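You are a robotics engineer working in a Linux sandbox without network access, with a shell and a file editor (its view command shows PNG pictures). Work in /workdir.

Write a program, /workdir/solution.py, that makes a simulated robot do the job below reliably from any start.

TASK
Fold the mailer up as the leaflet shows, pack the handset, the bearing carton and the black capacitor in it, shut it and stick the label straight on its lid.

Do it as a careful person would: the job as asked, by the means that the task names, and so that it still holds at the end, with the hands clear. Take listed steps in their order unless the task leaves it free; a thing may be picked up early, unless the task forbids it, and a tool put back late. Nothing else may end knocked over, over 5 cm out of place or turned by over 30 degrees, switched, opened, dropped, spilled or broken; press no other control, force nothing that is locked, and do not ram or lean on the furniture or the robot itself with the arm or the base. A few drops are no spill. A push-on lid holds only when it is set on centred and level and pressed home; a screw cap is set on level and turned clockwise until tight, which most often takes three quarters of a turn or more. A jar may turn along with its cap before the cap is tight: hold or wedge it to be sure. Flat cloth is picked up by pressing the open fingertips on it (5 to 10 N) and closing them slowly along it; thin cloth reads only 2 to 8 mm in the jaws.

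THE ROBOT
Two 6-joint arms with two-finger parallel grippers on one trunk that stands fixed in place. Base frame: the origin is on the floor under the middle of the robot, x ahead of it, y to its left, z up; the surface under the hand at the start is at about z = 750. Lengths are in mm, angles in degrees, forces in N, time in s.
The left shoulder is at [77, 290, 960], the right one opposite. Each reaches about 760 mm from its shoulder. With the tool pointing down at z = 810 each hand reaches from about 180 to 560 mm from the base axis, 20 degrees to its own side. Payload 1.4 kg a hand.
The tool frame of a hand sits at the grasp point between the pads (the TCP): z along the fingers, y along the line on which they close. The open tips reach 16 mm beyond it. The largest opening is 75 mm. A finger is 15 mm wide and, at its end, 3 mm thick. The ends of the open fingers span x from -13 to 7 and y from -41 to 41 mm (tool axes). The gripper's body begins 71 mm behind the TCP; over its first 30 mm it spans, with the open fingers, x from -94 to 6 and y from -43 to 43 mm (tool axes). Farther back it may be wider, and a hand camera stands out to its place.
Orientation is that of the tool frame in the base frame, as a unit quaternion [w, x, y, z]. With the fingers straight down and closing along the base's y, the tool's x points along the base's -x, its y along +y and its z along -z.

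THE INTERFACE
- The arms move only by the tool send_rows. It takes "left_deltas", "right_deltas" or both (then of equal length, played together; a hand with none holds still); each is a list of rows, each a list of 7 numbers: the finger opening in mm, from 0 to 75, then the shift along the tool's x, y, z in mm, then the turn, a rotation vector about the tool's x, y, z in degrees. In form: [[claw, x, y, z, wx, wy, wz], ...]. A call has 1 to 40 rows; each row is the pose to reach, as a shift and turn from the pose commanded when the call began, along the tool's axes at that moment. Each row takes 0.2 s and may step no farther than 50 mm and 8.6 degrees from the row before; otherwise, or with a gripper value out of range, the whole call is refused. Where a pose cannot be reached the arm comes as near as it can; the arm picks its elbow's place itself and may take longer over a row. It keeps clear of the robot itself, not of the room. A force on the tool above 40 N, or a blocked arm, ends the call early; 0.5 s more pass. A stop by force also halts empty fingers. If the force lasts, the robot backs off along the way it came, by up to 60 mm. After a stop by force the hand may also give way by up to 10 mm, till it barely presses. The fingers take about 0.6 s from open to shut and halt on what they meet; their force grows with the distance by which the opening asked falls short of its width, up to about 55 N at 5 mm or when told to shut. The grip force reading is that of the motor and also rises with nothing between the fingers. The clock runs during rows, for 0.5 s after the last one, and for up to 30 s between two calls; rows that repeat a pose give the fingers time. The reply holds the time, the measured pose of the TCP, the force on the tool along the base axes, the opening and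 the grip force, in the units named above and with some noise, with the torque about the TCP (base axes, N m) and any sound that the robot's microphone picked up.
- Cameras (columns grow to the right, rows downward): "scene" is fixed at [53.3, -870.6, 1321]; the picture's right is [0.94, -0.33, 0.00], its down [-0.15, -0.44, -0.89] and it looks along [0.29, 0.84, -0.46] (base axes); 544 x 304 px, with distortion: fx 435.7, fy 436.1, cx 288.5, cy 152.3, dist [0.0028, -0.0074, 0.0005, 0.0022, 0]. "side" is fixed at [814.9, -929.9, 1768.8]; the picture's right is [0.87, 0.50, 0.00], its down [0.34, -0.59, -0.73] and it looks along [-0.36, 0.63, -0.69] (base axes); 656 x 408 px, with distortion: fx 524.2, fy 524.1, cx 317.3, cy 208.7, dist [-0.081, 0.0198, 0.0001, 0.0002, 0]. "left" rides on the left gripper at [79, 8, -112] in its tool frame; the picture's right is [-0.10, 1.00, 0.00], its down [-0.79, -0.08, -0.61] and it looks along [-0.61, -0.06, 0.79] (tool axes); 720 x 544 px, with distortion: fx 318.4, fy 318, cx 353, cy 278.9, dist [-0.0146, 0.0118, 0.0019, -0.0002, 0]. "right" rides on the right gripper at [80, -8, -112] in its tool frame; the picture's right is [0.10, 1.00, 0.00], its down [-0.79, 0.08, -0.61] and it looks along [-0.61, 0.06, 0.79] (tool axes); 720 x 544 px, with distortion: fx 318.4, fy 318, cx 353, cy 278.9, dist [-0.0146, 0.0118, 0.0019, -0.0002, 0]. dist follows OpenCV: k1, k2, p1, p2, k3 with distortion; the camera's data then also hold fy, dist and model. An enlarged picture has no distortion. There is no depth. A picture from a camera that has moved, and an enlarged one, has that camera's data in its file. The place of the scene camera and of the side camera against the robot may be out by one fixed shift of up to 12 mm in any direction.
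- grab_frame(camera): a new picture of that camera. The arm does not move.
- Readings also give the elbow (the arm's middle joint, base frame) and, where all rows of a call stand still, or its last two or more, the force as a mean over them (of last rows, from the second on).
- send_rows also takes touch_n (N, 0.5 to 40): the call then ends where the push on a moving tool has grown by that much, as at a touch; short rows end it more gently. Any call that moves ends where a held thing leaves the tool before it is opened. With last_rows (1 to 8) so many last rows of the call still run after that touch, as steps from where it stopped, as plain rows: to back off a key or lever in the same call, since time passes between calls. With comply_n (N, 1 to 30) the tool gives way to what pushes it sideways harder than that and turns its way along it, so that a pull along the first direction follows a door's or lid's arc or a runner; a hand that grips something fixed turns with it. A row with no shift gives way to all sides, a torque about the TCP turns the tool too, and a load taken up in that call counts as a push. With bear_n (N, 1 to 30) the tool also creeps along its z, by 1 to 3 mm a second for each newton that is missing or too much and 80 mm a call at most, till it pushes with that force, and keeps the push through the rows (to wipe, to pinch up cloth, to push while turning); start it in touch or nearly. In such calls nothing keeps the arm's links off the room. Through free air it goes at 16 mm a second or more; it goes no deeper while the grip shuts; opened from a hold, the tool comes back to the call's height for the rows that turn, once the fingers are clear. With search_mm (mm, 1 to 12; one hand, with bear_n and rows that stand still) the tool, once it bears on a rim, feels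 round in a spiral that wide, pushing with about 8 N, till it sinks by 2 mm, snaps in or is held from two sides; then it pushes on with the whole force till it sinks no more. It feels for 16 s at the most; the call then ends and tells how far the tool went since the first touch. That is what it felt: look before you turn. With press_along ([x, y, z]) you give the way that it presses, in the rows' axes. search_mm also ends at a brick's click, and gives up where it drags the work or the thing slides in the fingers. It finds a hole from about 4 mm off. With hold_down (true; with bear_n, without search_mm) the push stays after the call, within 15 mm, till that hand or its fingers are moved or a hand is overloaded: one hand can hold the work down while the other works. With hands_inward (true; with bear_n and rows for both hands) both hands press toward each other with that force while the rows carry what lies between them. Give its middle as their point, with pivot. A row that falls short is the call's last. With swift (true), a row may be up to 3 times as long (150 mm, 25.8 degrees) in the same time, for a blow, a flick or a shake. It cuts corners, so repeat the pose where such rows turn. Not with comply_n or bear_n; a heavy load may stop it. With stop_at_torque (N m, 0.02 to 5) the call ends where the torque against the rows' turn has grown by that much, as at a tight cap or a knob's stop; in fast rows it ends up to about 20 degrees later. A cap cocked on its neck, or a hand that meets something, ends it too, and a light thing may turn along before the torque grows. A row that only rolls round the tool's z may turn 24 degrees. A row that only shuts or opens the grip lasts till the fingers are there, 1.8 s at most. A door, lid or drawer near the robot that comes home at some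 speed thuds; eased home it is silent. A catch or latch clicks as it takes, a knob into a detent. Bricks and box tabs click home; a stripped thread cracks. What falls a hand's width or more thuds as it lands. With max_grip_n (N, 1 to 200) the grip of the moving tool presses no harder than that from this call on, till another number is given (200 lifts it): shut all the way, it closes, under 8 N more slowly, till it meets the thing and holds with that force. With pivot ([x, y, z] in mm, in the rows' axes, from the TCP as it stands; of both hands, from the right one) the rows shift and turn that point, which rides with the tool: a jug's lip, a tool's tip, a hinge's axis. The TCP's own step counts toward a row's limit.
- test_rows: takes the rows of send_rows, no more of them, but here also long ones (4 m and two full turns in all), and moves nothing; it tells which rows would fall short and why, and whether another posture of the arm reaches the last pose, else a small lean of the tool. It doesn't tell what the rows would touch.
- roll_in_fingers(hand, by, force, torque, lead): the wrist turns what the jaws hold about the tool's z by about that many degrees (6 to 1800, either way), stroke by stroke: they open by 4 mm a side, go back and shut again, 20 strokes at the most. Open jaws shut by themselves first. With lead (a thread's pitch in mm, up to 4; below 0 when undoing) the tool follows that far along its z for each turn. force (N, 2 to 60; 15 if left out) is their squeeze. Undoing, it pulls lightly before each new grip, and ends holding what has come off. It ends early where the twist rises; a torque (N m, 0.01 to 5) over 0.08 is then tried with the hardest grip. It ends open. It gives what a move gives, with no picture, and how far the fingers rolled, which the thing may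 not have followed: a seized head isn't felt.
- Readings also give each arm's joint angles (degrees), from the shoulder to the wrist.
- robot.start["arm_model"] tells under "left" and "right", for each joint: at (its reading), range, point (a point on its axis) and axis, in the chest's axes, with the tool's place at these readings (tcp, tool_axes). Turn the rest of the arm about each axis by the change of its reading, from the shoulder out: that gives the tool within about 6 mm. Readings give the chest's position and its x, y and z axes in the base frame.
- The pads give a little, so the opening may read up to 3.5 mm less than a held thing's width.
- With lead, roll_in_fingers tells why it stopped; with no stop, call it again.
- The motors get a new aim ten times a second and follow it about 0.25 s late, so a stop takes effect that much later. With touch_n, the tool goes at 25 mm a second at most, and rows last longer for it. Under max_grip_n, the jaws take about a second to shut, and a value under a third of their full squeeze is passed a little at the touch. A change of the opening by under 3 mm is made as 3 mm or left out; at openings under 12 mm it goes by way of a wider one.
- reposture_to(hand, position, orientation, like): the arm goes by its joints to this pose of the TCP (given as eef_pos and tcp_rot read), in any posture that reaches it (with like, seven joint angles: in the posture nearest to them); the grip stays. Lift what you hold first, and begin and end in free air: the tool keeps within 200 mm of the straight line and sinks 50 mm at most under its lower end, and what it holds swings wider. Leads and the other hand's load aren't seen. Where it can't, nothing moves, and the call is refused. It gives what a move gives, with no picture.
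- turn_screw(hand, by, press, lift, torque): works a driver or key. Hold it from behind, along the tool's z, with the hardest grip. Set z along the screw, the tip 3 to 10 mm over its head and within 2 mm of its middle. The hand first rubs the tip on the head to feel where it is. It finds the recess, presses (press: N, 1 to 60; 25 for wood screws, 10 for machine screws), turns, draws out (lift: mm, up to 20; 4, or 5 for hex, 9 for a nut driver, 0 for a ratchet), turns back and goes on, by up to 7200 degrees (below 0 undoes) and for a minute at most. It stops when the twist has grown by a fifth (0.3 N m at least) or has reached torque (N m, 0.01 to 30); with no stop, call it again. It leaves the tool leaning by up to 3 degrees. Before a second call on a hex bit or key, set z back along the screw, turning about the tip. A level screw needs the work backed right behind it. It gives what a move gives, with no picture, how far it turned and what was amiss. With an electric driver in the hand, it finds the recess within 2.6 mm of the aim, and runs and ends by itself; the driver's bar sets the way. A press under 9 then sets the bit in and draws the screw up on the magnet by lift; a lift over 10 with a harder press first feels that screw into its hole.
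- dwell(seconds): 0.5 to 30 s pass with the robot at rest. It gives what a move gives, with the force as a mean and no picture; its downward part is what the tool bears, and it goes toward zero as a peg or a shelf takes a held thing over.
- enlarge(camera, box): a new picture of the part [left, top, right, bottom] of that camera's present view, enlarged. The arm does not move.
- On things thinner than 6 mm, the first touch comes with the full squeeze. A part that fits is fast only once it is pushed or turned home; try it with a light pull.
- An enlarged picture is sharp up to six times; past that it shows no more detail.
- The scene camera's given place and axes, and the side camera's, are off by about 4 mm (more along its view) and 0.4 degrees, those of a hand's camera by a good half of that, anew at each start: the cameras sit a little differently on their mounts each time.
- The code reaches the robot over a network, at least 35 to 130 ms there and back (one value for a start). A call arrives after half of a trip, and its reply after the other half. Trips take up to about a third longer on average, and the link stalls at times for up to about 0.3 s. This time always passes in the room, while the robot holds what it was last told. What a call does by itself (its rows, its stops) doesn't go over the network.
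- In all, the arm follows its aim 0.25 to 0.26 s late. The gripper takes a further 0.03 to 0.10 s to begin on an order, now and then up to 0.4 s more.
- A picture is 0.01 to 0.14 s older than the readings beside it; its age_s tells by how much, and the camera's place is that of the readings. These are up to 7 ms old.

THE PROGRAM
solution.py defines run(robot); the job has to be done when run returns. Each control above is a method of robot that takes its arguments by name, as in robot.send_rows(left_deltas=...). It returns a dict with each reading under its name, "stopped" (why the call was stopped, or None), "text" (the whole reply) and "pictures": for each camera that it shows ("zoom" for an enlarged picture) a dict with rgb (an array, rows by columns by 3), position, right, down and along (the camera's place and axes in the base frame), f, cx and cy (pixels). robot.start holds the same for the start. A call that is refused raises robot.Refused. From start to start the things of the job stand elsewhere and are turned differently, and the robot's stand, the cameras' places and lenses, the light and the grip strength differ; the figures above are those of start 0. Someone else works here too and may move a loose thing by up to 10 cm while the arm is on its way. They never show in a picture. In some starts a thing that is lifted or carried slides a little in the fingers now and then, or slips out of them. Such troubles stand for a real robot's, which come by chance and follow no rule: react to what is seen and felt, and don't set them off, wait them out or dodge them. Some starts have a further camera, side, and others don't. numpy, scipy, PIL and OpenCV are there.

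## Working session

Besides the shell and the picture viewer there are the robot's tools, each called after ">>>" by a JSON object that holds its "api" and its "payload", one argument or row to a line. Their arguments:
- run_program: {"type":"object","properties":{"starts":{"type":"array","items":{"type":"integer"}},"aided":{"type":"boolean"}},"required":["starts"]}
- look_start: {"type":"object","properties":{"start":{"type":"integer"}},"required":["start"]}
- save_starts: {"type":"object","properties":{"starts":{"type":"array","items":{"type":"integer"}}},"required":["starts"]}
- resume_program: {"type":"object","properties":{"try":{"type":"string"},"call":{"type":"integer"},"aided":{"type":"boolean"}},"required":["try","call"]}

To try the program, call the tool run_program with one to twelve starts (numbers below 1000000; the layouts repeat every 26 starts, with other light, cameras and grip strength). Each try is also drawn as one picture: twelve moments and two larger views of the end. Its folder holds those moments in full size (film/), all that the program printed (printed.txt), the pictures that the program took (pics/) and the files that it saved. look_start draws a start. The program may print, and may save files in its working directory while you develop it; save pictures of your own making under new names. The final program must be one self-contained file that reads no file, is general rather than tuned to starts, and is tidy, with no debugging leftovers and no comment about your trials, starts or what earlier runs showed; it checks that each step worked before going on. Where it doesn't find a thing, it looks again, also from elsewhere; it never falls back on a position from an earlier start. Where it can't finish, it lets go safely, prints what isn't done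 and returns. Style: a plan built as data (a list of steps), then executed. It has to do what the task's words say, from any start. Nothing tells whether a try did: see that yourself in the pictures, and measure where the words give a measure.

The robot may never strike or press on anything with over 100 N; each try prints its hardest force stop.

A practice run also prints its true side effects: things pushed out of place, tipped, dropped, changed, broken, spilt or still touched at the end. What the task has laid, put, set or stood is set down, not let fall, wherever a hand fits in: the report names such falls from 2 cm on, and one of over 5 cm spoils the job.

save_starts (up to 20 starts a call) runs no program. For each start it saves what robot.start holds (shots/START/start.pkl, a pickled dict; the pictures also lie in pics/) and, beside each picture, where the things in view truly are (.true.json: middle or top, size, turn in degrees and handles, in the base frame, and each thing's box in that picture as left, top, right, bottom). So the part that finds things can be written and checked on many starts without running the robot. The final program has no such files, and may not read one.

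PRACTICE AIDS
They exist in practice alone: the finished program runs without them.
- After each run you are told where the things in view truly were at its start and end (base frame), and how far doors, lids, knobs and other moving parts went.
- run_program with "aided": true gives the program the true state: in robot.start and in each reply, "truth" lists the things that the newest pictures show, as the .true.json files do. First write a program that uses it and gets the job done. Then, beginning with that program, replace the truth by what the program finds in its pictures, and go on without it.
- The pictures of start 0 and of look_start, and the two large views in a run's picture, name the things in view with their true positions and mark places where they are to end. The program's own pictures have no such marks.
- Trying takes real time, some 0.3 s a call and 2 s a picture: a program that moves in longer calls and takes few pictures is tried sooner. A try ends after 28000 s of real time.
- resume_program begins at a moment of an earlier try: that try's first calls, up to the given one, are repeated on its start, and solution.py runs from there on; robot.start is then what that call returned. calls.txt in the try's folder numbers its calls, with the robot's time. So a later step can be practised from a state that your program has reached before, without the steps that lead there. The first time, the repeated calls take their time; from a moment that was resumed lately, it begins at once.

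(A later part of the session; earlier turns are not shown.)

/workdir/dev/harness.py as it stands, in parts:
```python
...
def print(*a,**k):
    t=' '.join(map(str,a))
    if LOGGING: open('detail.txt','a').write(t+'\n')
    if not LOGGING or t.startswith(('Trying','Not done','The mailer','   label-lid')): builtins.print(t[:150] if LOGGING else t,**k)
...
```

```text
start 124: the program ran to its end; ended at 1143 s after 1259 calls; force stops 0; side effects: none; picture: runs/086_start124/film.png
truly, at the start (base frame, mm): mailer middle [396.0, -135.0, 763.0], turned -63.0 degrees; handset middle [462.0, 212.0, 770.0], turned 5.0 degrees; mailer inside top [400.0, -133.0, 764.0], turned -63.0 degrees; bearing carton middle [319.0, 127.0, 770.0], turned 109.0 degrees; black capacitor middle [275.0, 238.0, 771.0], turned 3.0 degrees; label middle [427.0, -460.0, 837.0], turned -90.0 degrees; mailer front wall middle [319.0, -174.0, 763.0], turned to 0.0 degrees (shut 90.0, open 0.0); mailer left inner wall middle [313.0, 29.0, 763.0], turned to -0.0 degrees (shut 90.0, open 0.0); mailer left front ear middle [271.0, -77.0, 763.0], turned to -0.0 degrees (shut 90.0, open 0.0); mailer left wall top middle [328.0, -1.0, 763.0], turned to -0.0 degrees (shut 90.0, open 0.0); mailer left outer wall middle [343.0, -30.0, 763.0], turned to 0.0 degrees (shut 90.0, open 0.0); mailer right front ear middle [369.0, -270.0, 763.0], turned to -0.0 degrees (shut 90.0, open 0.0); mailer left back ear middle [423.0, 0.0, 763.0], turned to 0.0 degrees (shut 90.0, open 0.0); mailer right outer wall middle [449.0, -239.0, 763.0], turned to 0.0 degrees (shut 90.0, open 0.0); packing board middle [469.0, -140.0, 756.0], turned -90.0 degrees; mailer back wall middle [474.0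, -96.0, 763.0], turned to -0.0 degrees (shut 90.0, open 0.0)
truly, at the end (base frame, mm): mailer middle [436.0, -51.0, 763.0], turned -91.0 degrees; mailer inside top [440.0, -51.0, 764.0], turned -91.0 degrees; bearing carton middle [433.0, -97.0, 772.0], turned -174.0 degrees; black capacitor middle [437.0, -4.0, 773.0], turned -7.0 degrees; label middle [436.0, -76.0, 824.0], turned -91.0 degrees; label feeder middle [460.0, -460.0, 799.0], turned -90.0 degrees; mailer right wall top middle [435.0, -135.0, 825.0], turned to 88.1 degrees (shut 90.0, open 0.0); mailer right front ear middle [403.0, -135.0, 793.0], turned to 89.5 degrees (shut 90.0, open 0.0); mailer right outer wall middle [435.0, -137.0, 794.0], turned to 89.6 degrees (shut 90.0, open 0.0); mailer right inner wall middle [435.0, -132.0, 795.0], turned to 91.6 degrees (shut 90.0, open 0.0); mailer right lid wing middle [435.0, -129.0, 800.0], turned to 90.0 degrees (shut 90.0, open 0.0); mailer right back ear middle [466.0, -135.0, 792.0], turned to 89.5 degrees (shut 90.0, open 0.0); mailer left wall top middle [436.0, 32.0, 825.0], turned to 87.5 degrees (shut 90.0, open 0.0); mailer left front ear middle [405.0, 33.0, 793.0], turned to 89.5 degrees (shut 90.0, open 0.0); mailer left outer wall middle [436.0, 35.0, 794.0], turned to 89.6 degrees (shut 90.0, open 0.0); mailer left inner wall middle [436.0, 30.0, 795.0], turned to 91.8 degrees (shut 90.0, open 0.0)
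truly, parts that move: mailer front wall turns from 90 (shut) to 0 (open) degrees: 0 at the start, -5 to 145.1 on the way, 89.4 at the end; mailer left inner wall turns from 90 (shut) to 0 (open) degrees: -0 at the start, -0 to 100.7 on the way, 91.8 at the end; mailer left front ear turns from 90 (shut) to 0 (open) degrees: -0 at the start, -8.6 to 151.5 on the way, 89.5 at the end; mailer left wall top turns from 90 (shut) to 0 (open) degrees: -0 at the start, -0 to 100.1 on the way, 87.5 at the end; mailer left outer wall turns from 90 (shut) to 0 (open) degrees: 0 at the start, -0.3 to 90.4 on the way, 89.6 at the end; mailer right front ear turns from 90 (shut) to 0 (open) degrees: -0 at the start, -0.9 to 151.8 on the way, 89.5 at the end; mailer left back ear turns from 90 (shut) to 0 (open) degrees: 0 at the start, -13.7 to 147.9 on the way, 89.5 at the end; mailer right outer wall turns from 90 (shut) to 0 (open) degrees: 0 at the start, 0 to 90.4 on the way, 89.6 at the end
The mailer is folded, packed, shut and labelled.

start 129: the program ran to its end; ended at 1005 s after 1178 calls; force stops 0; side effects: none; picture: runs/086_start129/film.png
truly, at the start (base frame, mm): mailer middle [437.0, 10.0, 763.0], turned -90.0 degrees; handset middle [527.0, 304.0, 770.0], turned -57.0 degrees; mailer inside top [441.0, 10.0, 764.0], turned -90.0 degrees; bearing carton middle [377.0, 380.0, 770.0], turned 77.0 degrees; black capacitor middle [337.0, 230.0, 771.0], turned -14.0 degrees; label middle [477.0, -310.0, 837.0], turned -90.0 degrees; mailer left front ear middle [352.0, 118.0, 763.0], turned to -0.0 degrees (shut 90.0, open 0.0); mailer left inner wall middle [437.0, 193.0, 763.0], turned to -0.0 degrees (shut 90.0, open 0.0);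 mailer left wall top middle [437.0, 160.0, 763.0], turned to -0.0 degrees (shut 90.0, open 0.0); mailer left outer wall middle [437.0, 127.0, 763.0], turned to 0.0 degrees (shut 90.0, open 0.0); label feeder middle [510.0, -310.0, 799.0], turned -90.0 degrees; mailer front wall middle [350.0, 10.0, 763.0], turned to 0.0 degrees (shut 90.0, open 0.0); mailer left back ear middle [522.0, 118.0, 763.0], turned to 0.0 degrees (shut 90.0, open 0.0); mailer right inner wall middle [437.0, -173.0, 763.0], turned to -0.0 degrees (shut 90.0, open 0.0); mailer right wall top middle [437.0, -140.0, 763.0], turned to -0.0 degrees (shut 90.0, open 0.0); mailer right front ear middle [352.0, -98.0, 763.0], turned to -0.0 degrees (shut 90.0, open 0.0)
truly, at the end (base frame, mm): mailer middle [432.0, -1.0, 763.0], turned -89.0 degrees; handset middle [427.0, 3.0, 772.0], turned -88.0 degrees; mailer inside top [436.0, -1.0, 764.0], turned -89.0 degrees; bearing carton middle [430.0, -46.0, 772.0], turned 97.0 degrees; black capacitor middle [433.0, 48.0, 773.0], turned -5.0 degrees; label middle [431.0, -23.0, 824.0], turned -90.0 degrees; label feeder middle [510.0, -310.0, 799.0], turned -90.0 degrees; mailer left wall top middle [431.0, 83.0, 825.0], turned to 88.1 degrees (shut 90.0, open 0.0); mailer right wall top middle [434.0, -85.0, 825.0], turned to 88.0 degrees (shut 90.0, open 0.0); mailer left front ear middle [399.0, 82.0, 793.0], turned to 89.5 degrees (shut 90.0, open 0.0); mailer right front ear middle [402.0, -85.0, 793.0], turned to 89.5 degrees (shut 90.0, open 0.0); mailer left outer wall middle [431.0, 85.0, 794.0], turned to 89.6 degrees (shut 90.0, open 0.0); mailer right outer wall middle [434.0, -87.0, 794.0], turned to 89.6 degrees (shut 90.0, open 0.0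); mailer left inner wall middle [431.0, 80.0, 795.0], turned to 91.2 degrees (shut 90.0, open 0.0); mailer left lid wing middle [431.0, 76.0, 800.0], turned to 91.1 degrees (shut 90.0, open 0.0); mailer right inner wall middle [434.0, -82.0, 795.0], turned to 91.7 degrees (shut 90.0, open 0.0)
truly, parts that move: mailer left front ear turns from 90 (shut) to 0 (open) degrees: -0 at the start, -6.4 to 153.2 on the way, 89.5 at the end; mailer left inner wall turns from 90 (shut) to 0 (open) degrees: -0 at the start, -0 to 108.1 on the way, 91.2 at the end; mailer left wall top turns from 90 (shut) to 0 (open) degrees: -0 at the start, -0 to 102.9 on the way, 88.1 at the end; mailer left outer wall turns from 90 (shut) to 0 (open) degrees: 0 at the start, -0.4 to 90.4 on the way, 89.6 at the end; mailer front wall turns from 90 (shut) to 0 (open) degrees: 0 at the start, -6.2 to 143.3 on the way, 89.4 at the end; mailer left back ear turns from 90 (shut) to 0 (open) degrees: 0 at the start, -16.3 to 152.2 on the way, 89.5 at the end; mailer right inner wall turns from 90 (shut) to 0 (open) degrees: -0 at the start, -0 to 102 on the way, 91.7 at the end; mailer right wall top turns from 90 (shut) to 0 (open) degrees: -0 at the start, -0 to 100.9 on the way, 88 at the end
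The mailer is folded, packed, shut and labelled.

start 121: the program ran to its end; ended at 1073 s after 1254 calls; force stops 0; side effects: none; picture: runs/086_start121/film.png
truly, at the start (base frame, mm): mailer middle [387.0, 10.0, 763.0], turned -90.0 degrees; handset middle [431.0, 287.0, 770.0], turned 3.0 degrees; mailer inside top [391.0, 10.0, 764.0], turned -90.0 degrees; bearing carton middle [259.0, 199.0, 770.0], turned -111.0 degrees; black capacitor middle [473.0, 187.0, 771.0], turned -180.0 degrees; label middle [427.0, -310.0, 837.0], turned -90.0 degrees; mailer right front ear middle [302.0, -98.0, 763.0], turned to -0.0 degrees (shut 90.0, open 0.0); mailer front wall middle [300.0, 10.0, 763.0], turned to 0.0 degrees (shut 90.0, open 0.0); mailer right outer wall middle [387.0, -107.0, 763.0], turned to 0.0 degrees (shut 90.0, open 0.0); mailer right wall top middle [387.0, -140.0, 763.0], turned to -0.0 degrees (shut 90.0, open 0.0); mailer right inner wall middle [387.0, -173.0, 763.0], turned to -0.0 degrees (shut 90.0, open 0.0); mailer left front ear middle [302.0, 118.0, 763.0], turned to -0.0 degrees (shut 90.0, open 0.0); mailer right back ear middle [472.0, -98.0, 763.0], turned to 0.0 degrees (shut 90.0, open 0.0); mailer back wall middle [474.0, 10.0, 763.0], turned to -0.0 degrees (shut 90.0, open 0.0); packing board middle [469.0, 10.0, 756.0], turned -90.0 degrees; mailer left outer wall middle [387.0, 127.0, 763.0], turned to 0.0 degrees (shut 90.0, open 0.0)
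truly, at the end (base frame, mm): mailer middle [418.0, 6.0, 763.0], turned -89.0 degrees; handset middle [418.0, 10.0, 772.0], turned 90.0 degrees; mailer inside top [422.0, 7.0, 764.0], turned -89.0 degrees; bearing carton middle [415.0, -39.0, 772.0], turned -83.0 degrees; black capacitor middle [414.0, 54.0, 773.0], turned 173.0 degrees; label middle [413.0, -15.0, 824.0], turned -90.0 degrees; label feeder middle [460.0, -310.0, 799.0], turned -90.0 degrees; mailer left wall top middle [417.0, 90.0, 825.0], turned to 87.8 degrees (shut 90.0, open 0.0); mailer right wall top middle [419.0, -77.0, 825.0], turned to 88.2 degrees (shut 90.0, open 0.0); mailer left front ear middle [385.0, 90.0, 793.0], turned to 89.5 degrees (shut 90.0, open 0.0); mailer right front ear middle [387.0, -77.0, 793.0], turned to 89.5 degrees (shut 90.0, open 0.0); mailer left outer wall middle [417.0, 93.0, 794.0], turned to 89.6 degrees (shut 90.0, open 0.0); mailer right outer wall middle [419.0, -80.0, 794.0], turned to 89.6 degrees (shut 90.0, open 0.0); mailer left inner wall middle [417.0, 87.0, 795.0], turned to 91.6 degrees (shut 90.0, open 0.0); mailer right inner wall middle [419.0, -75.0, 795.0], turned to 91.5 degrees (shut 90.0, open 0.0); mailer left lid wing middle [417.0, 83.0, 800.0], turned to 93.3 degrees (shut 90.0, open 0.0)
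truly, parts that move: mailer right front ear turns from 90 (shut) to 0 (open) degrees: -0 at the start, -1 to 146.8 on the way, 89.5 at the end; mailer front wall turns from 90 (shut) to 0 (open) degrees: 0 at the start, -5.2 to 144 on the way, 89.4 at the end; mailer right outer wall turns from 90 (shut) to 0 (open) degrees: 0 at the start, 0 to 90.4 on the way, 89.6 at the end; mailer right wall top turns from 90 (shut) to 0 (open) degrees: -0 at the start, -0 to 100.9 on the way, 88.2 at the end; mailer right inner wall turns from 90 (shut) to 0 (open) degrees: -0 at the start, -0 to 108 on the way, 91.5 at the end; mailer left front ear turns from 90 (shut) to 0 (open) degrees: -0 at the start, -6.8 to 148.8 on the way, 89.5 at the end; mailer right back ear turns from 90 (shut) to 0 (open) degrees: 0 at the start, -1.3 to 156 on the way, 89.5 at the end; mailer back wall turns from 90 (shut) to 0 (open) degrees: -0 at the start, -1.2 to 134.1 on the way, 90.7 at the end
The mailer is folded, packed, shut and labelled.

start 116: the program ran to its end; ended at 1142 s after 1299 calls; force stops 0; side effects: none; picture: runs/086_start116/film.png
truly, at the start (base frame, mm): mailer middle [468.0, -72.0, 763.0], turned -161.0 degrees; handset middle [482.0, 153.0, 770.0], turned 61.0 degrees; mailer inside top [469.0, -76.0, 764.0], turned -161.0 degrees; bearing carton middle [261.0, 174.0, 770.0], turned 91.0 degrees; black capacitor middle [294.0, 61.0, 771.0], turned -172.0 degrees; label middle [427.0, -460.0, 837.0], turned -90.0 degrees; mailer right back ear middle [394.0, -188.0, 763.0], turned to 0.0 degrees (shut 90.0, open 0.0); mailer right inner wall middle [295.0, -133.0, 763.0], turned to -0.0 degrees (shut 90.0, open 0.0); mailer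 right wall top middle [326.0, -122.0, 763.0], turned to -0.0 degrees (shut 90.0, open 0.0); mailer right outer wall middle [358.0, -111.0, 763.0], turned to 0.0 degrees (shut 90.0, open 0.0); mailer right lid wing middle [431.0, -270.0, 763.0], turned to 0.0 degrees (shut 90.0, open 0.0); mailer right front ear middle [338.0, -27.0, 763.0], turned to -0.0 degrees (shut 90.0, open 0.0); mailer front wall middle [439.0, 10.0, 763.0], turned to 0.0 degrees (shut 90.0, open 0.0); packing board middle [469.0, -140.0, 756.0], turned -90.0 degrees; mailer back wall middle [497.0, -154.0, 763.0], turned to -0.0 degrees (shut 90.0, open 0.0); mailer lid middle [525.0, -235.0, 763.0], turned to -0.0 degrees (shut 90.0, open 0.0)
truly, at the end (base frame, mm): mailer middle [444.0, -50.0, 763.0], turned -94.0 degrees; handset middle [444.0, -45.0, 772.0], turned 85.0 degrees; mailer inside top [448.0, -50.0, 764.0], turned -94.0 degrees; bearing carton middle [439.0, -93.0, 772.0], turned -177.0 degrees; black capacitor middle [442.0, 0.0, 773.0], turned 167.0 degrees; label middle [439.0, -68.0, 824.0], turned -94.0 degrees; label feeder middle [460.0, -460.0, 799.0], turned -90.0 degrees; mailer right wall top middle [438.0, -133.0, 825.0], turned to 87.9 degrees (shut 90.0, open 0.0); mailer right front ear middle [406.0, -131.0, 793.0], turned to 89.5 degrees (shut 90.0, open 0.0); mailer right outer wall middle [437.0, -135.0, 794.0], turned to 89.6 degrees (shut 90.0, open 0.0); mailer right inner wall middle [438.0, -131.0, 795.0], turned to 91.8 degrees (shut 90.0, open 0.0); mailer right lid wing middle [438.0, -128.0, 800.0], turned to 88.6 degrees (shut 90.0, open 0.0); mailer right back ear middle [468.0, -135.0, 792.0], turned to 89.5 degrees (shut 90.0, open 0.0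); mailer left wall top middle [450.0, 34.0, 825.0], turned to 87.6 degrees (shut 90.0, open 0.0); mailer left front ear middle [419.0, 36.0, 793.0], turned to 89.5 degrees (shut 90.0, open 0.0); packing board middle [469.0, -140.0, 756.0], turned -90.0 degrees
truly, parts that move: mailer right back ear turns from 90 (shut) to 0 (open) degrees: 0 at the start, -2.8 to 145.6 on the way, 89.5 at the end; mailer right inner wall turns from 90 (shut) to 0 (open) degrees: -0 at the start, -0 to 108 on the way, 91.8 at the end; mailer right wall top turns from 90 (shut) to 0 (open) degrees: -0 at the start, -0 to 102.1 on the way, 87.9 at the end; mailer right outer wall turns from 90 (shut) to 0 (open) degrees: 0 at the start, 0 to 90.4 on the way, 89.6 at the end; mailer right lid wing turns from 90 (shut) to 0 (open) degrees: 0 at the start, 0 to 154 on the way, 88.6 at the end; mailer right front ear turns from 90 (shut) to 0 (open) degrees: -0 at the start, -1 to 152.3 on the way, 89.5 at the end; mailer front wall turns from 90 (shut) to 0 (open) degrees: 0 at the start, -5.2 to 143.2 on the way, 89.4 at the end; mailer back wall turns from 90 (shut) to 0 (open) degrees: -0 at the start, -1.2 to 131.6 on the way, 90.7 at the end
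Trying to pack the bearing carton: stopped in row 3 (left hand): the held thing left the tool; the commanded pose is now the measured one
Trying to pack the black capacitor: stopped in row 1 (left hand): the held thing left the tool; the commanded pose is now the measured one
The mailer is folded, packed, shut and labelled.

start 104: the program ran to its end; ended at 1056 s after 1274 calls; force stops 0; side effects: none; picture: runs/086_start104/film.png
truly, at the start (base frame, mm): mailer middle [337.0, -90.0, 763.0], turned -90.0 degrees; handset middle [257.0, 289.0, 770.0], turned 30.0 degrees; mailer inside top [341.0, -90.0, 764.0], turned -90.0 degrees; bearing carton middle [340.0, 298.0, 770.0], turned -171.0 degrees; black capacitor middle [414.0, 258.0, 771.0], turned 12.0 degrees; label middle [377.0, -410.0, 837.0], turned -90.0 degrees; mailer front wall middle [250.0, -90.0, 763.0], turned to 0.0 degrees (shut 90.0, open 0.0); mailer left inner wall middle [337.0, 93.0, 763.0], turned to -0.0 degrees (shut 90.0, open 0.0); mailer right outer wall middle [337.0, -207.0, 763.0], turned to 0.0 degrees (shut 90.0, open 0.0); mailer right front ear middle [252.0, -198.0, 763.0], turned to -0.0 degrees (shut 90.0, open 0.0); mailer left wall top middle [337.0, 60.0, 763.0], turned to -0.0 degrees (shut 90.0, open 0.0); mailer right wall top middle [337.0, -240.0, 763.0], turned to -0.0 degrees (shut 90.0, open 0.0); mailer back wall middle [424.0, -90.0, 763.0], turned to -0.0 degrees (shut 90.0, open 0.0); packing board middle [419.0, -90.0, 756.0], turned -90.0 degrees; mailer right back ear middle [422.0, -198.0, 763.0], turned to 0.0 degrees (shut 90.0, open 0.0); mailer left outer wall middle [337.0, 27.0, 763.0], turned to 0.0 degrees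 (shut 90.0, open 0.0)
truly, at the end (base frame, mm): mailer middle [433.0, -34.0, 763.0], turned -93.0 degrees; handset middle [434.0, -28.0, 772.0], turned 87.0 degrees; mailer inside top [437.0, -34.0, 764.0], turned -93.0 degrees; bearing carton middle [426.0, -78.0, 772.0], turned -87.0 degrees; black capacitor middle [442.0, 13.0, 773.0], turned -13.0 degrees; label middle [430.0, -54.0, 825.0], turned -94.0 degrees; label feeder middle [410.0, -410.0, 799.0], turned -90.0 degrees; mailer right wall top middle [429.0, -117.0, 825.0], turned to 87.9 degrees (shut 90.0, open 0.0); mailer right front ear middle [397.0, -116.0, 793.0], turned to 89.5 degrees (shut 90.0, open 0.0); mailer right outer wall middle [428.0, -120.0, 794.0], turned to 89.6 degrees (shut 90.0, open 0.0); mailer right inner wall middle [429.0, -115.0, 795.0], turned to 91.9 degrees (shut 90.0, open 0.0); mailer right lid wing middle [429.0, -112.0, 800.0], turned to 88.6 degrees (shut 90.0, open 0.0); mailer right back ear middle [459.0, -119.0, 792.0], turned to 89.5 degrees (shut 90.0, open 0.0); mailer left wall top middle [437.0, 50.0, 825.0], turned to 87.7 degrees (shut 90.0, open 0.0); mailer left front ear middle [405.0, 51.0, 793.0], turned to 89.5 degrees (shut 90.0, open 0.0); packing board middle [419.0, -90.0, 756.0], turned -90.0 degrees
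truly, parts that move: mailer front wall turns from 90 (shut) to 0 (open) degrees: 0 at the start, -6 to 143.6 on the way, 89.4 at the end; mailer left inner wall turns from 90 (shut) to 0 (open) degrees: -0 at the start, -0 to 102.2 on the way, 91.7 at the end; mailer right outer wall turns from 90 (shut) to 0 (open) degrees: 0 at the start, 0 to 90.4 on the way, 89.6 at the end; mailer right front ear turns from 90 (shut) to 0 (open) degrees: -0 at the start, -0.9 to 155.5 on the way, 89.5 at the end; mailer left wall top turns from 90 (shut) to 0 (open) degrees: -0 at the start, -0 to 102.4 on the way, 87.7 at the end; mailer right wall top turns from 90 (shut) to 0 (open) degrees: -0 at the start, -0 to 102.5 on the way, 87.9 at the end; mailer back wall turns from 90 (shut) to 0 (open) degrees: -0 at the start, -0 to 131 on the way, 90.7 at the end; mailer right back ear turns from 90 (shut) to 0 (open) degrees: 0 at the start, -1.4 to 155.5 on the way, 89.5 at the end
Trying to fold the left ears in and roll the left wall over them: the left hand is held up by something
Trying to pack the handset: stopped in row 1 (left hand): the held thing left the tool; the commanded pose is now the measured one
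The mailer is folded, packed, shut and labelled.

start 113: the program ran to its end; ended at 979 s after 1117 calls; force stops 0; side effects: none; picture: runs/086_start113/film.png
truly, at the start (base frame, mm): mailer middle [487.0, 10.0, 763.0], turned -90.0 degrees; handset middle [569.0, 306.0, 770.0], turned -87.0 degrees; mailer inside top [491.0, 10.0, 764.0], turned -90.0 degrees; bearing carton middle [369.0, 386.0, 770.0], turned 125.0 degrees; black capacitor middle [472.0, 387.0, 771.0], turned -39.0 degrees; label middle [527.0, -310.0, 837.0], turned -90.0 degrees; mailer right front ear middle [402.0, -98.0, 763.0], turned to -0.0 degrees (shut 90.0, open 0.0); mailer front wall middle [400.0, 10.0, 763.0], turned to 0.0 degrees (shut 90.0, open 0.0); mailer left front ear middle [402.0, 118.0, 763.0], turned to -0.0 degrees (shut 90.0, open 0.0); mailer left inner wall middle [487.0, 193.0, 763.0], turned to -0.0 degrees (shut 90.0, open 0.0); mailer left wall top middle [487.0, 160.0, 763.0], turned to -0.0 degrees (shut 90.0, open 0.0); mailer right outer wall middle [487.0, -107.0, 763.0], turned to 0.0 degrees (shut 90.0, open 0.0); mailer right wall top middle [487.0, -140.0, 763.0], turned to -0.0 degrees (shut 90.0, open 0.0); mailer left outer wall middle [487.0, 127.0, 763.0], turned to 0.0 degrees (shut 90.0, open 0.0); mailer right inner wall middle [487.0, -173.0, 763.0], turned to -0.0 degrees (shut 90.0, open 0.0); mailer right back ear middle [572.0, -98.0, 763.0], turned to 0.0 degrees (shut 90.0, open 0.0)
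truly, at the end (base frame, mm): mailer middle [428.0, -1.0, 763.0], turned -89.0 degrees; handset middle [424.0, 4.0, 772.0], turned -88.0 degrees; mailer inside top [432.0, -1.0, 764.0], turned -89.0 degrees; label middle [426.0, -19.0, 824.0], turned -90.0 degrees; label feeder middle [560.0, -310.0, 799.0], turned -90.0 degrees; mailer right wall top middle [429.0, -85.0, 825.0], turned to 87.8 degrees (shut 90.0, open 0.0); mailer left wall top middle [427.0, 83.0, 825.0], turned to 88.1 degrees (shut 90.0, open 0.0); mailer right front ear middle [397.0, -85.0, 793.0], turned to 89.5 degrees (shut 90.0, open 0.0); mailer left front ear middle [395.0, 83.0, 793.0], turned to 89.5 degrees (shut 90.0, open 0.0); mailer right outer wall middle [429.0, -87.0, 794.0], turned to 89.6 degrees (shut 90.0, open 0.0); mailer left outer wall middle [427.0, 85.0, 794.0], turned to 89.6 degrees (shut 90.0, open 0.0); mailer right inner wall middle [428.0, -82.0, 795.0], turned to 91.9 degrees (shut 90.0, open 0.0); mailer left inner wall middle [427.0, 80.0, 795.0], turned to 91.2 degrees (shut 90.0, open 0.0); mailer right lid wing middle [428.0, -78.0, 800.0], turned to 90.2 degrees (shut 90.0, open 0.0); mailer left lid wing middle [427.0, 77.0, 800.0], turned to 90.4 degrees (shut 90.0, open 0.0); mailer left back ear middle [457.0, 83.0, 792.0], turned to 89.5 degrees (shut 90.0, open 0.0)
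truly, parts that move: mailer right front ear turns from 90 (shut) to 0 (open) degrees: -0 at the start, -0.9 to 152.4 on the way, 89.5 at the end; mailer front wall turns from 90 (shut) to 0 (open) degrees: 0 at the start, -5.4 to 144.4 on the way, 89.3 at the end; mailer left front ear turns from 90 (shut) to 0 (open) degrees: -0 at the start, -7.3 to 153.4 on the way, 89.5 at the end; mailer left inner wall turns from 90 (shut) to 0 (open) degrees: -0 at the start, -0 to 107.7 on the way, 91.2 at the end; mailer left wall top turns from 90 (shut) to 0 (open) degrees: -0 at the start, -0.1 to 100.1 on the way, 88.1 at the end; mailer right outer wall turns from 90 (shut) to 0 (open) degrees: 0 at the start, 0 to 90.4 on the way, 89.6 at the end; mailer right wall top turns from 90 (shut) to 0 (open) degrees: -0 at the start, -0 to 101.8 on the way, 87.8 at the end; mailer left outer wall turns from 90 (shut) to 0 (open) degrees: 0 at the start, -0.2 to 90.4 on the way, 89.6 at the end
The mailer is folded, packed, shut and labelled.
```

```bash
cd /workdir && cmp solution.py sol_bak_083/solution.final && echo same && wc -l solution.py && ls runs | tail -15 && ls runs/086_start124 runs/086_start124/film
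```

```text
same
2835 solution.py
082_start33
082_start49
082_start50
086_start104
086_start108
086_start112
086_start113
086_start116
086_start118
086_start119
086_start120
086_start121
086_start122
086_start124
086_start129
runs/086_start124:
calls.txt
film
film.png
pics
printed.txt
solution.py

runs/086_start124/film:
00_0s.png
01_41s.png
02_88s.png
03_126s.png
04_180s.png
05_276s.png
06_387s.png
07_595s.png
08_698s.png
09_815s.png
10_1006s.png
11_1143s.png
```

View /workdir/runs/086_start124/film.png

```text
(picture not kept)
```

```bash
cd /workdir && python3 - <<'E'
import glob
from PIL import Image, ImageDraw
ds=sorted(glob.glob('runs/086_start*'))
ims=[]
for d in ds:
    f=sorted(glob.glob(d+'/film/*.png'))[-1]
    im=Image.open(f).convert('RGB'); print(d,f,im.size)
    dr=ImageDraw.Draw(im); dr.text((5,5),d[-3:],fill=(255,255,0))
    ims.append(im)
w,h=ims[0].size
M=Image.new('RGB',(w*3,h*4))
for i,im in enumerate(ims): M.paste(im.resize((w,h)),((i%3)*w,(i//3)*h))
M.save('/tmp/end086.png'); print(M.size)
E
ls runs/086_start124/pics | tail -30; cat runs/086_start124/printed.txt
```

```text
runs/086_start104 runs/086_start104/film/11_1056s.png (640, 400)
runs/086_start108 runs/086_start108/film/11_993s.png (640, 400)
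runs/086_start112 runs/086_start112/film/11_1060s.png (640, 400)
runs/086_start113 runs/086_start113/film/11_979s.png (640, 400)
runs/086_start116 runs/086_start116/film/11_1142s.png (640, 400)
runs/086_start118 runs/086_start118/film/11_1175s.png (640, 400)
runs/086_start119 runs/086_start119/film/11_1076s.png (640, 400)
runs/086_start120 runs/086_start120/film/11_1013s.png (640, 400)
runs/086_start121 runs/086_start121/film/11_1073s.png (640, 400)
runs/086_start122 runs/086_start122/film/11_1066s.png (640, 400)
runs/086_start124 runs/086_start124/film/11_1143s.png (640, 400)
runs/086_start129 runs/086_start129/film/11_1005s.png (640, 400)
(1920, 1600)
913_left.json
913_left.png
914_zoom.json
914_zoom.png
915_zoom.json
915_zoom.png
927_left.json
927_left.png
928_right.json
928_right.png
929_zoom.json
929_zoom.png
930_zoom.json
930_zoom.png
957_left.json
957_left.png
958_right.json
958_right.png
959_zoom.json
959_zoom.png
960_zoom.json
960_zoom.png
992_left.json
992_left.png
993_right.json
993_right.png
994_zoom.json
994_zoom.png
995_zoom.json
995_zoom.png
The mailer is folded, packed, shut and labelled.
```

View /tmp/end086.png

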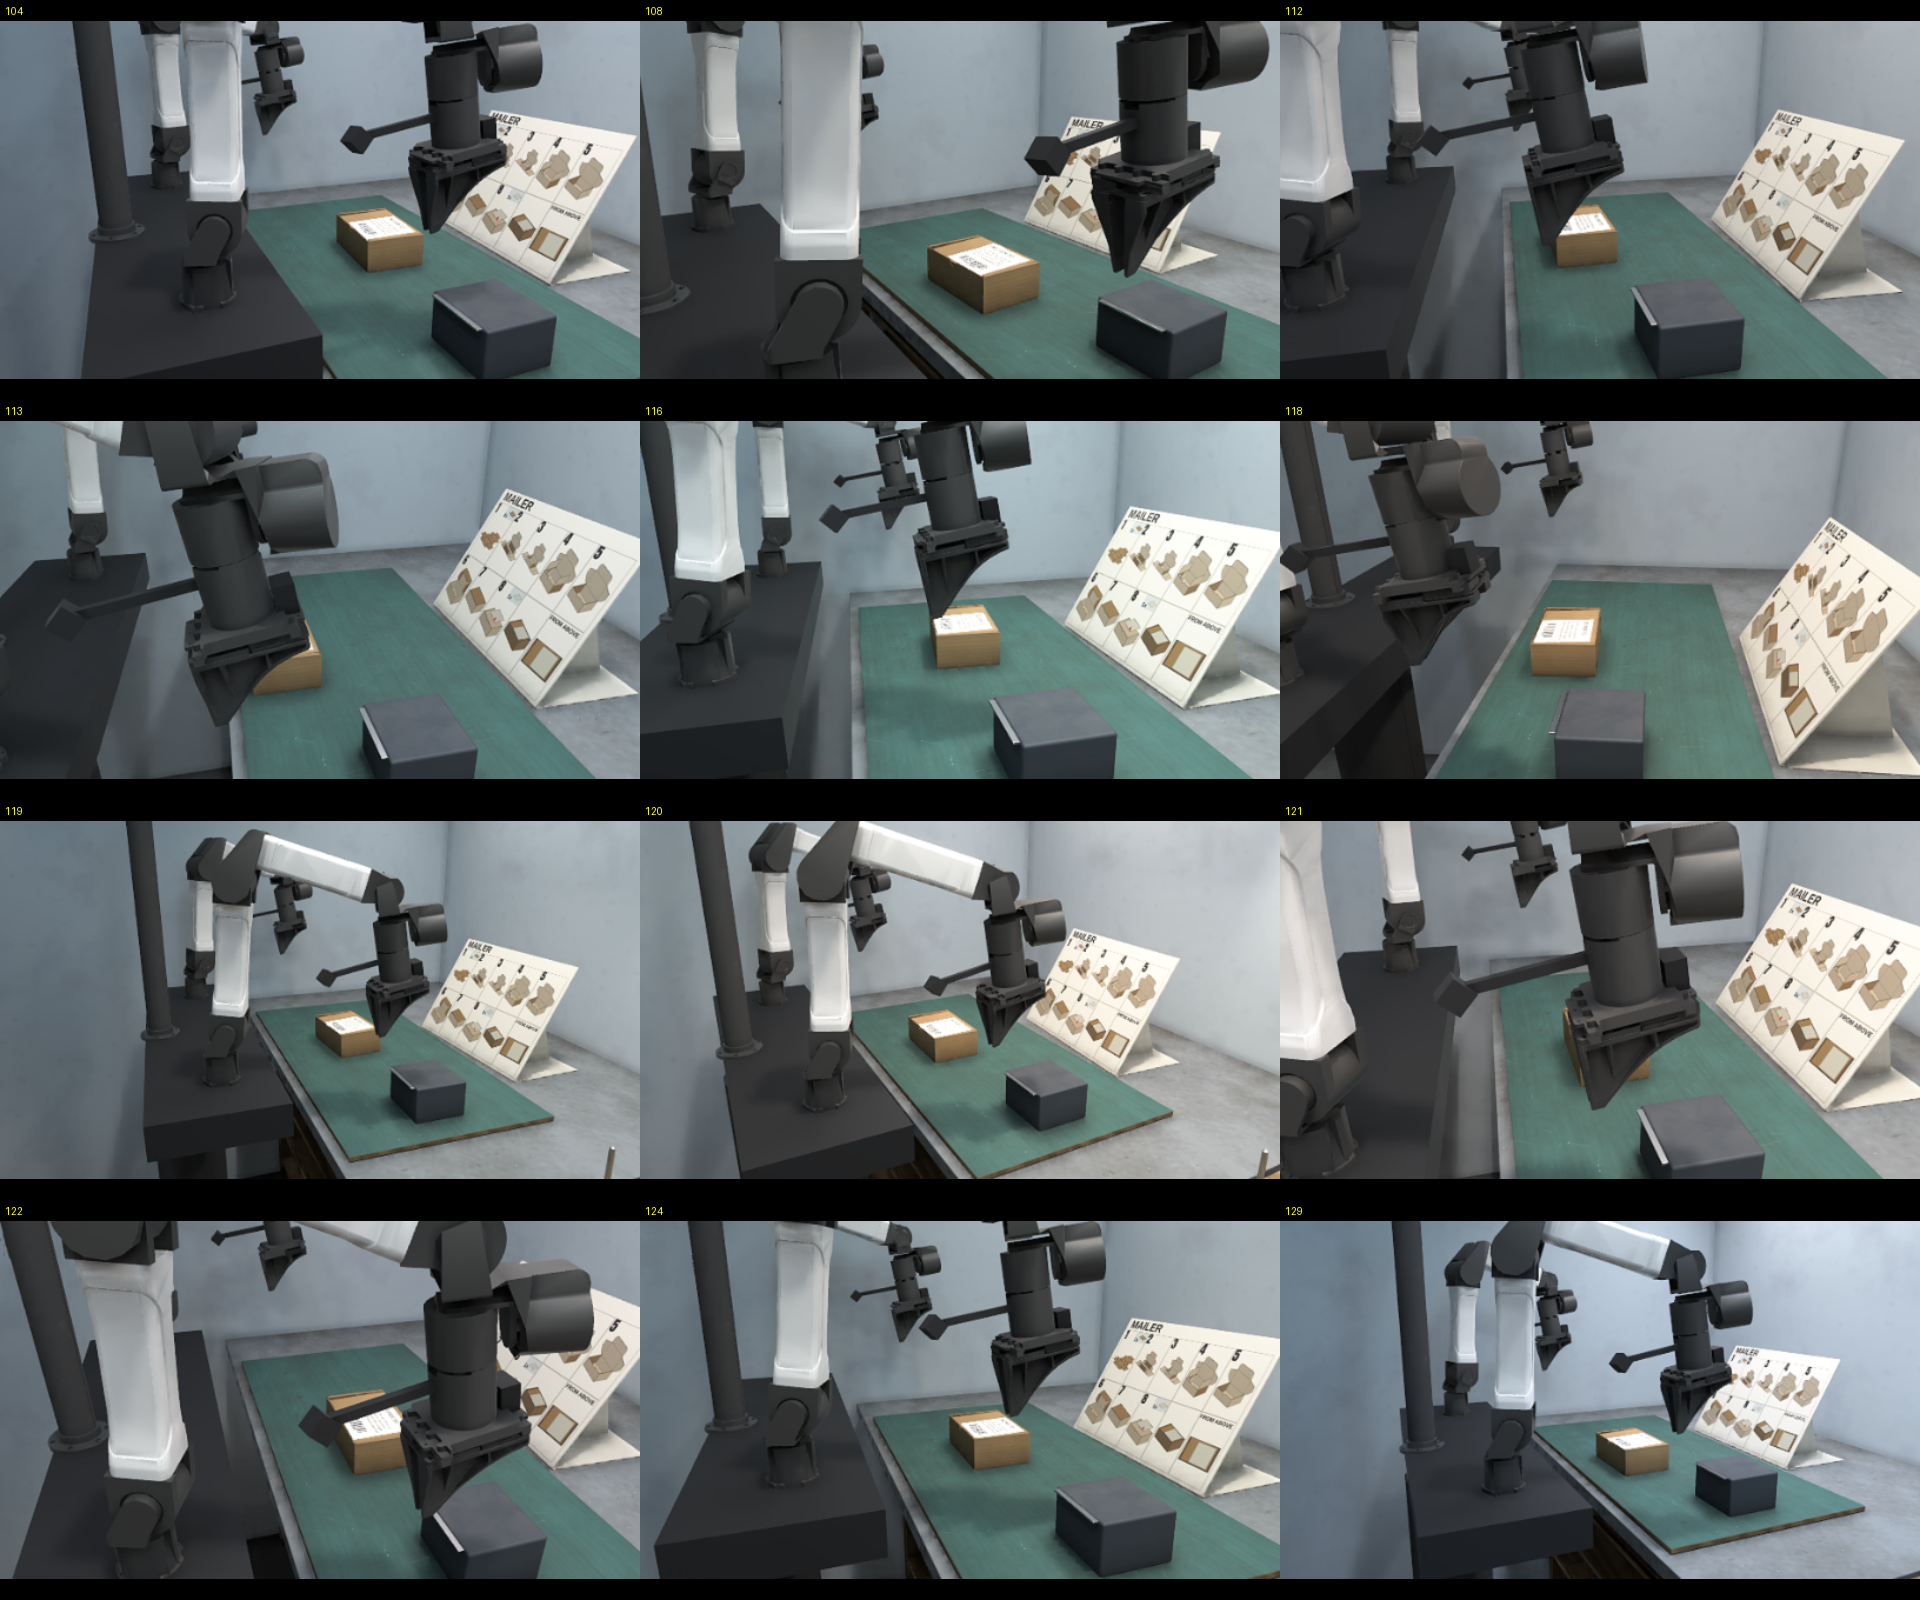

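```bash
cd /workdir && python3 - <<'E'
import glob,os
from PIL import Image, ImageDraw
ds=sorted(glob.glob('runs/086_start*'))
ims=[]
for d in ds:
    fs=sorted(glob.glob(d+'/pics/*_zoom.png'),key=lambda f:int(os.path.basename(f).split('_')[0]))
    for f in fs[-1:]:
        im=Image.open(f).convert('RGB'); print(f,im.size)
        im.thumbnail((480,400))
        dr=ImageDraw.Draw(im); dr.text((5,5),d[-3:]+' '+os.path.basename(f),fill=(255,255,0))
        ims.append(im)
M=Image.new('RGB',(480*4,400*3))
for i,im in enumerate(ims): M.paste(im,((i%4)*480,(i//4)*400))
M.save('/tmp/endz086.png'); print(M.size)
E
ls runs/086_start113/pics | grep png | sort -n | tr '\n' ' '; echo; grep -n "def run" -A60 solution.py | head -120
```

```text
runs/086_start104/pics/1322_zoom.png (656, 412)
runs/086_start108/pics/1212_zoom.png (656, 412)
runs/086_start112/pics/1293_zoom.png (656, 412)
runs/086_start113/pics/1163_zoom.png (656, 412)
runs/086_start116/pics/1347_zoom.png (656, 412)
runs/086_start118/pics/1346_zoom.png (656, 412)
runs/086_start119/pics/1345_zoom.png (656, 412)
runs/086_start120/pics/1212_zoom.png (656, 412)
runs/086_start121/pics/1303_zoom.png (656, 412)
runs/086_start122/pics/1253_zoom.png (656, 412)
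runs/086_start124/pics/1310_zoom.png (656, 412)
runs/086_start129/pics/1224_zoom.png (656, 412)
(1920, 1200)
000_left.png 000_right.png 000_scene.png 000_side.png 008_left.png 012_left.png 015_left.png 018_left.png 022_left.png 025_left.png 028_left.png 034_right.png 038_right.png 041_right.png 045_right.png 048_right.png 052_right.png 055_right.png 059_zoom.png 060_zoom.png 063_left.png 066_left.png 072_right.png 076_right.png 084_left.png 085_zoom.png 086_zoom.png 117_right.png 118_zoom.png 119_zoom.png 128_right.png 129_zoom.png 130_zoom.png 142_left.png 143_zoom.png 144_zoom.png 185_right.png 186_zoom.png 187_zoom.png 226_left.png 227_right.png 228_zoom.png 229_zoom.png 234_left.png 235_zoom.png 236_zoom.png 265_left.png 266_right.png 267_zoom.png 268_zoom.png 273_left.png 274_right.png 275_zoom.png 276_zoom.png 280_right.png 281_zoom.png 282_zoom.png 289_left.png 290_right.png 291_zoom.png 292_zoom.png 321_left.png 322_right.png 323_zoom.png 324_zoom.png 352_left.png 353_right.png 354_zoom.png 355_zoom.png 368_left.png 369_right.png 370_zoom.png 371_zoom.png 381_left.png 382_right.png 383_zoom.png 384_zoom.png 392_left.png 393_right.png 394_zoom.png 395_zoom.png 435_left.png 436_right.png 437_zoom.png 438_zoom.png 447_left.png 448_right.png 449_zoom.png 450_zoom.png 453_left.png 454_zoom.png 455_zoom.png 465_left.png 466_right.png 467_zoom.png 468_zoom.png 479_left.png 480_right.png 481_zoom.png 482_zoom.png 510_left.png 511_right.png 512_zoom.png 513_zoom.png 541_left.png 542_right.png 543_zoom.png 544_zoom.png 555_left.png 556_right.png 557_zoom.png 558_zoom.png 597_left.png 598_right.png 599_zoom.png 600_zoom.png 611_left.png 612_right.png 613_zoom.png 614_zoom.png 624_left.png 625_right.png 626_zoom.png 627_zoom.png 634_left.png 637_left.png 655_left.png 656_zoom.png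 657_zoom.png 670_left.png 681_left.png 689_left.png 692_left.png 709_left.png 710_zoom.png 711_zoom.png 725_left.png 738_left.png 745_left.png 748_left.png 752_left.png 755_left.png 770_left.png 771_zoom.png 772_zoom.png 785_left.png 791_left.png 792_right.png 793_zoom.png 794_zoom.png 799_left.png 800_zoom.png 801_zoom.png 810_left.png 811_right.png 812_zoom.png 813_zoom.png 841_left.png 842_right.png 843_zoom.png 844_zoom.png 871_left.png 872_right.png 873_zoom.png 874_zoom.png 884_left.png 885_right.png 886_zoom.png 887_zoom.png 890_right.png 891_zoom.png 892_zoom.png 903_left.png 904_right.png 905_zoom.png 906_zoom.png 934_left.png 935_right.png 936_zoom.png 937_zoom.png 946_left.png 947_right.png 948_zoom.png 949_zoom.png 955_right.png 956_zoom.png 957_zoom.png 984_left.png 985_right.png 986_zoom.png 987_zoom.png 1002_left.png 1003_right.png 1004_zoom.png 1005_zoom.png 1010_left.png 1011_right.png 1012_zoom.png 1013_zoom.png 1028_left.png 1029_right.png 1030_zoom.png 1031_zoom.png 1036_right.png 1039_right.png 1066_left.png 1067_zoom.png 1068_zoom.png 1085_left.png 1088_left.png 1160_left.png 1161_right.png 1162_zoom.png 1163_zoom.png 1164_left.png 
2825:def run(robot):
2826-    cell = Cell(robot)
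2827-    for number, stage in enumerate(PLAN):
2828-        if not carry_out(cell, stage):
2829-            print('Not done: ' + '; '.join(later.job for later in PLAN[number:]) + '.')
2830-            break
2831-    else:
2832-        print('The mailer is folded, packed, shut and labelled.')
2833-    for hand, action in product(HANDS, (free_hand, park)):
2834-        with suppress(Trouble, robot.Refused):
2835-            action(cell, hand)
```

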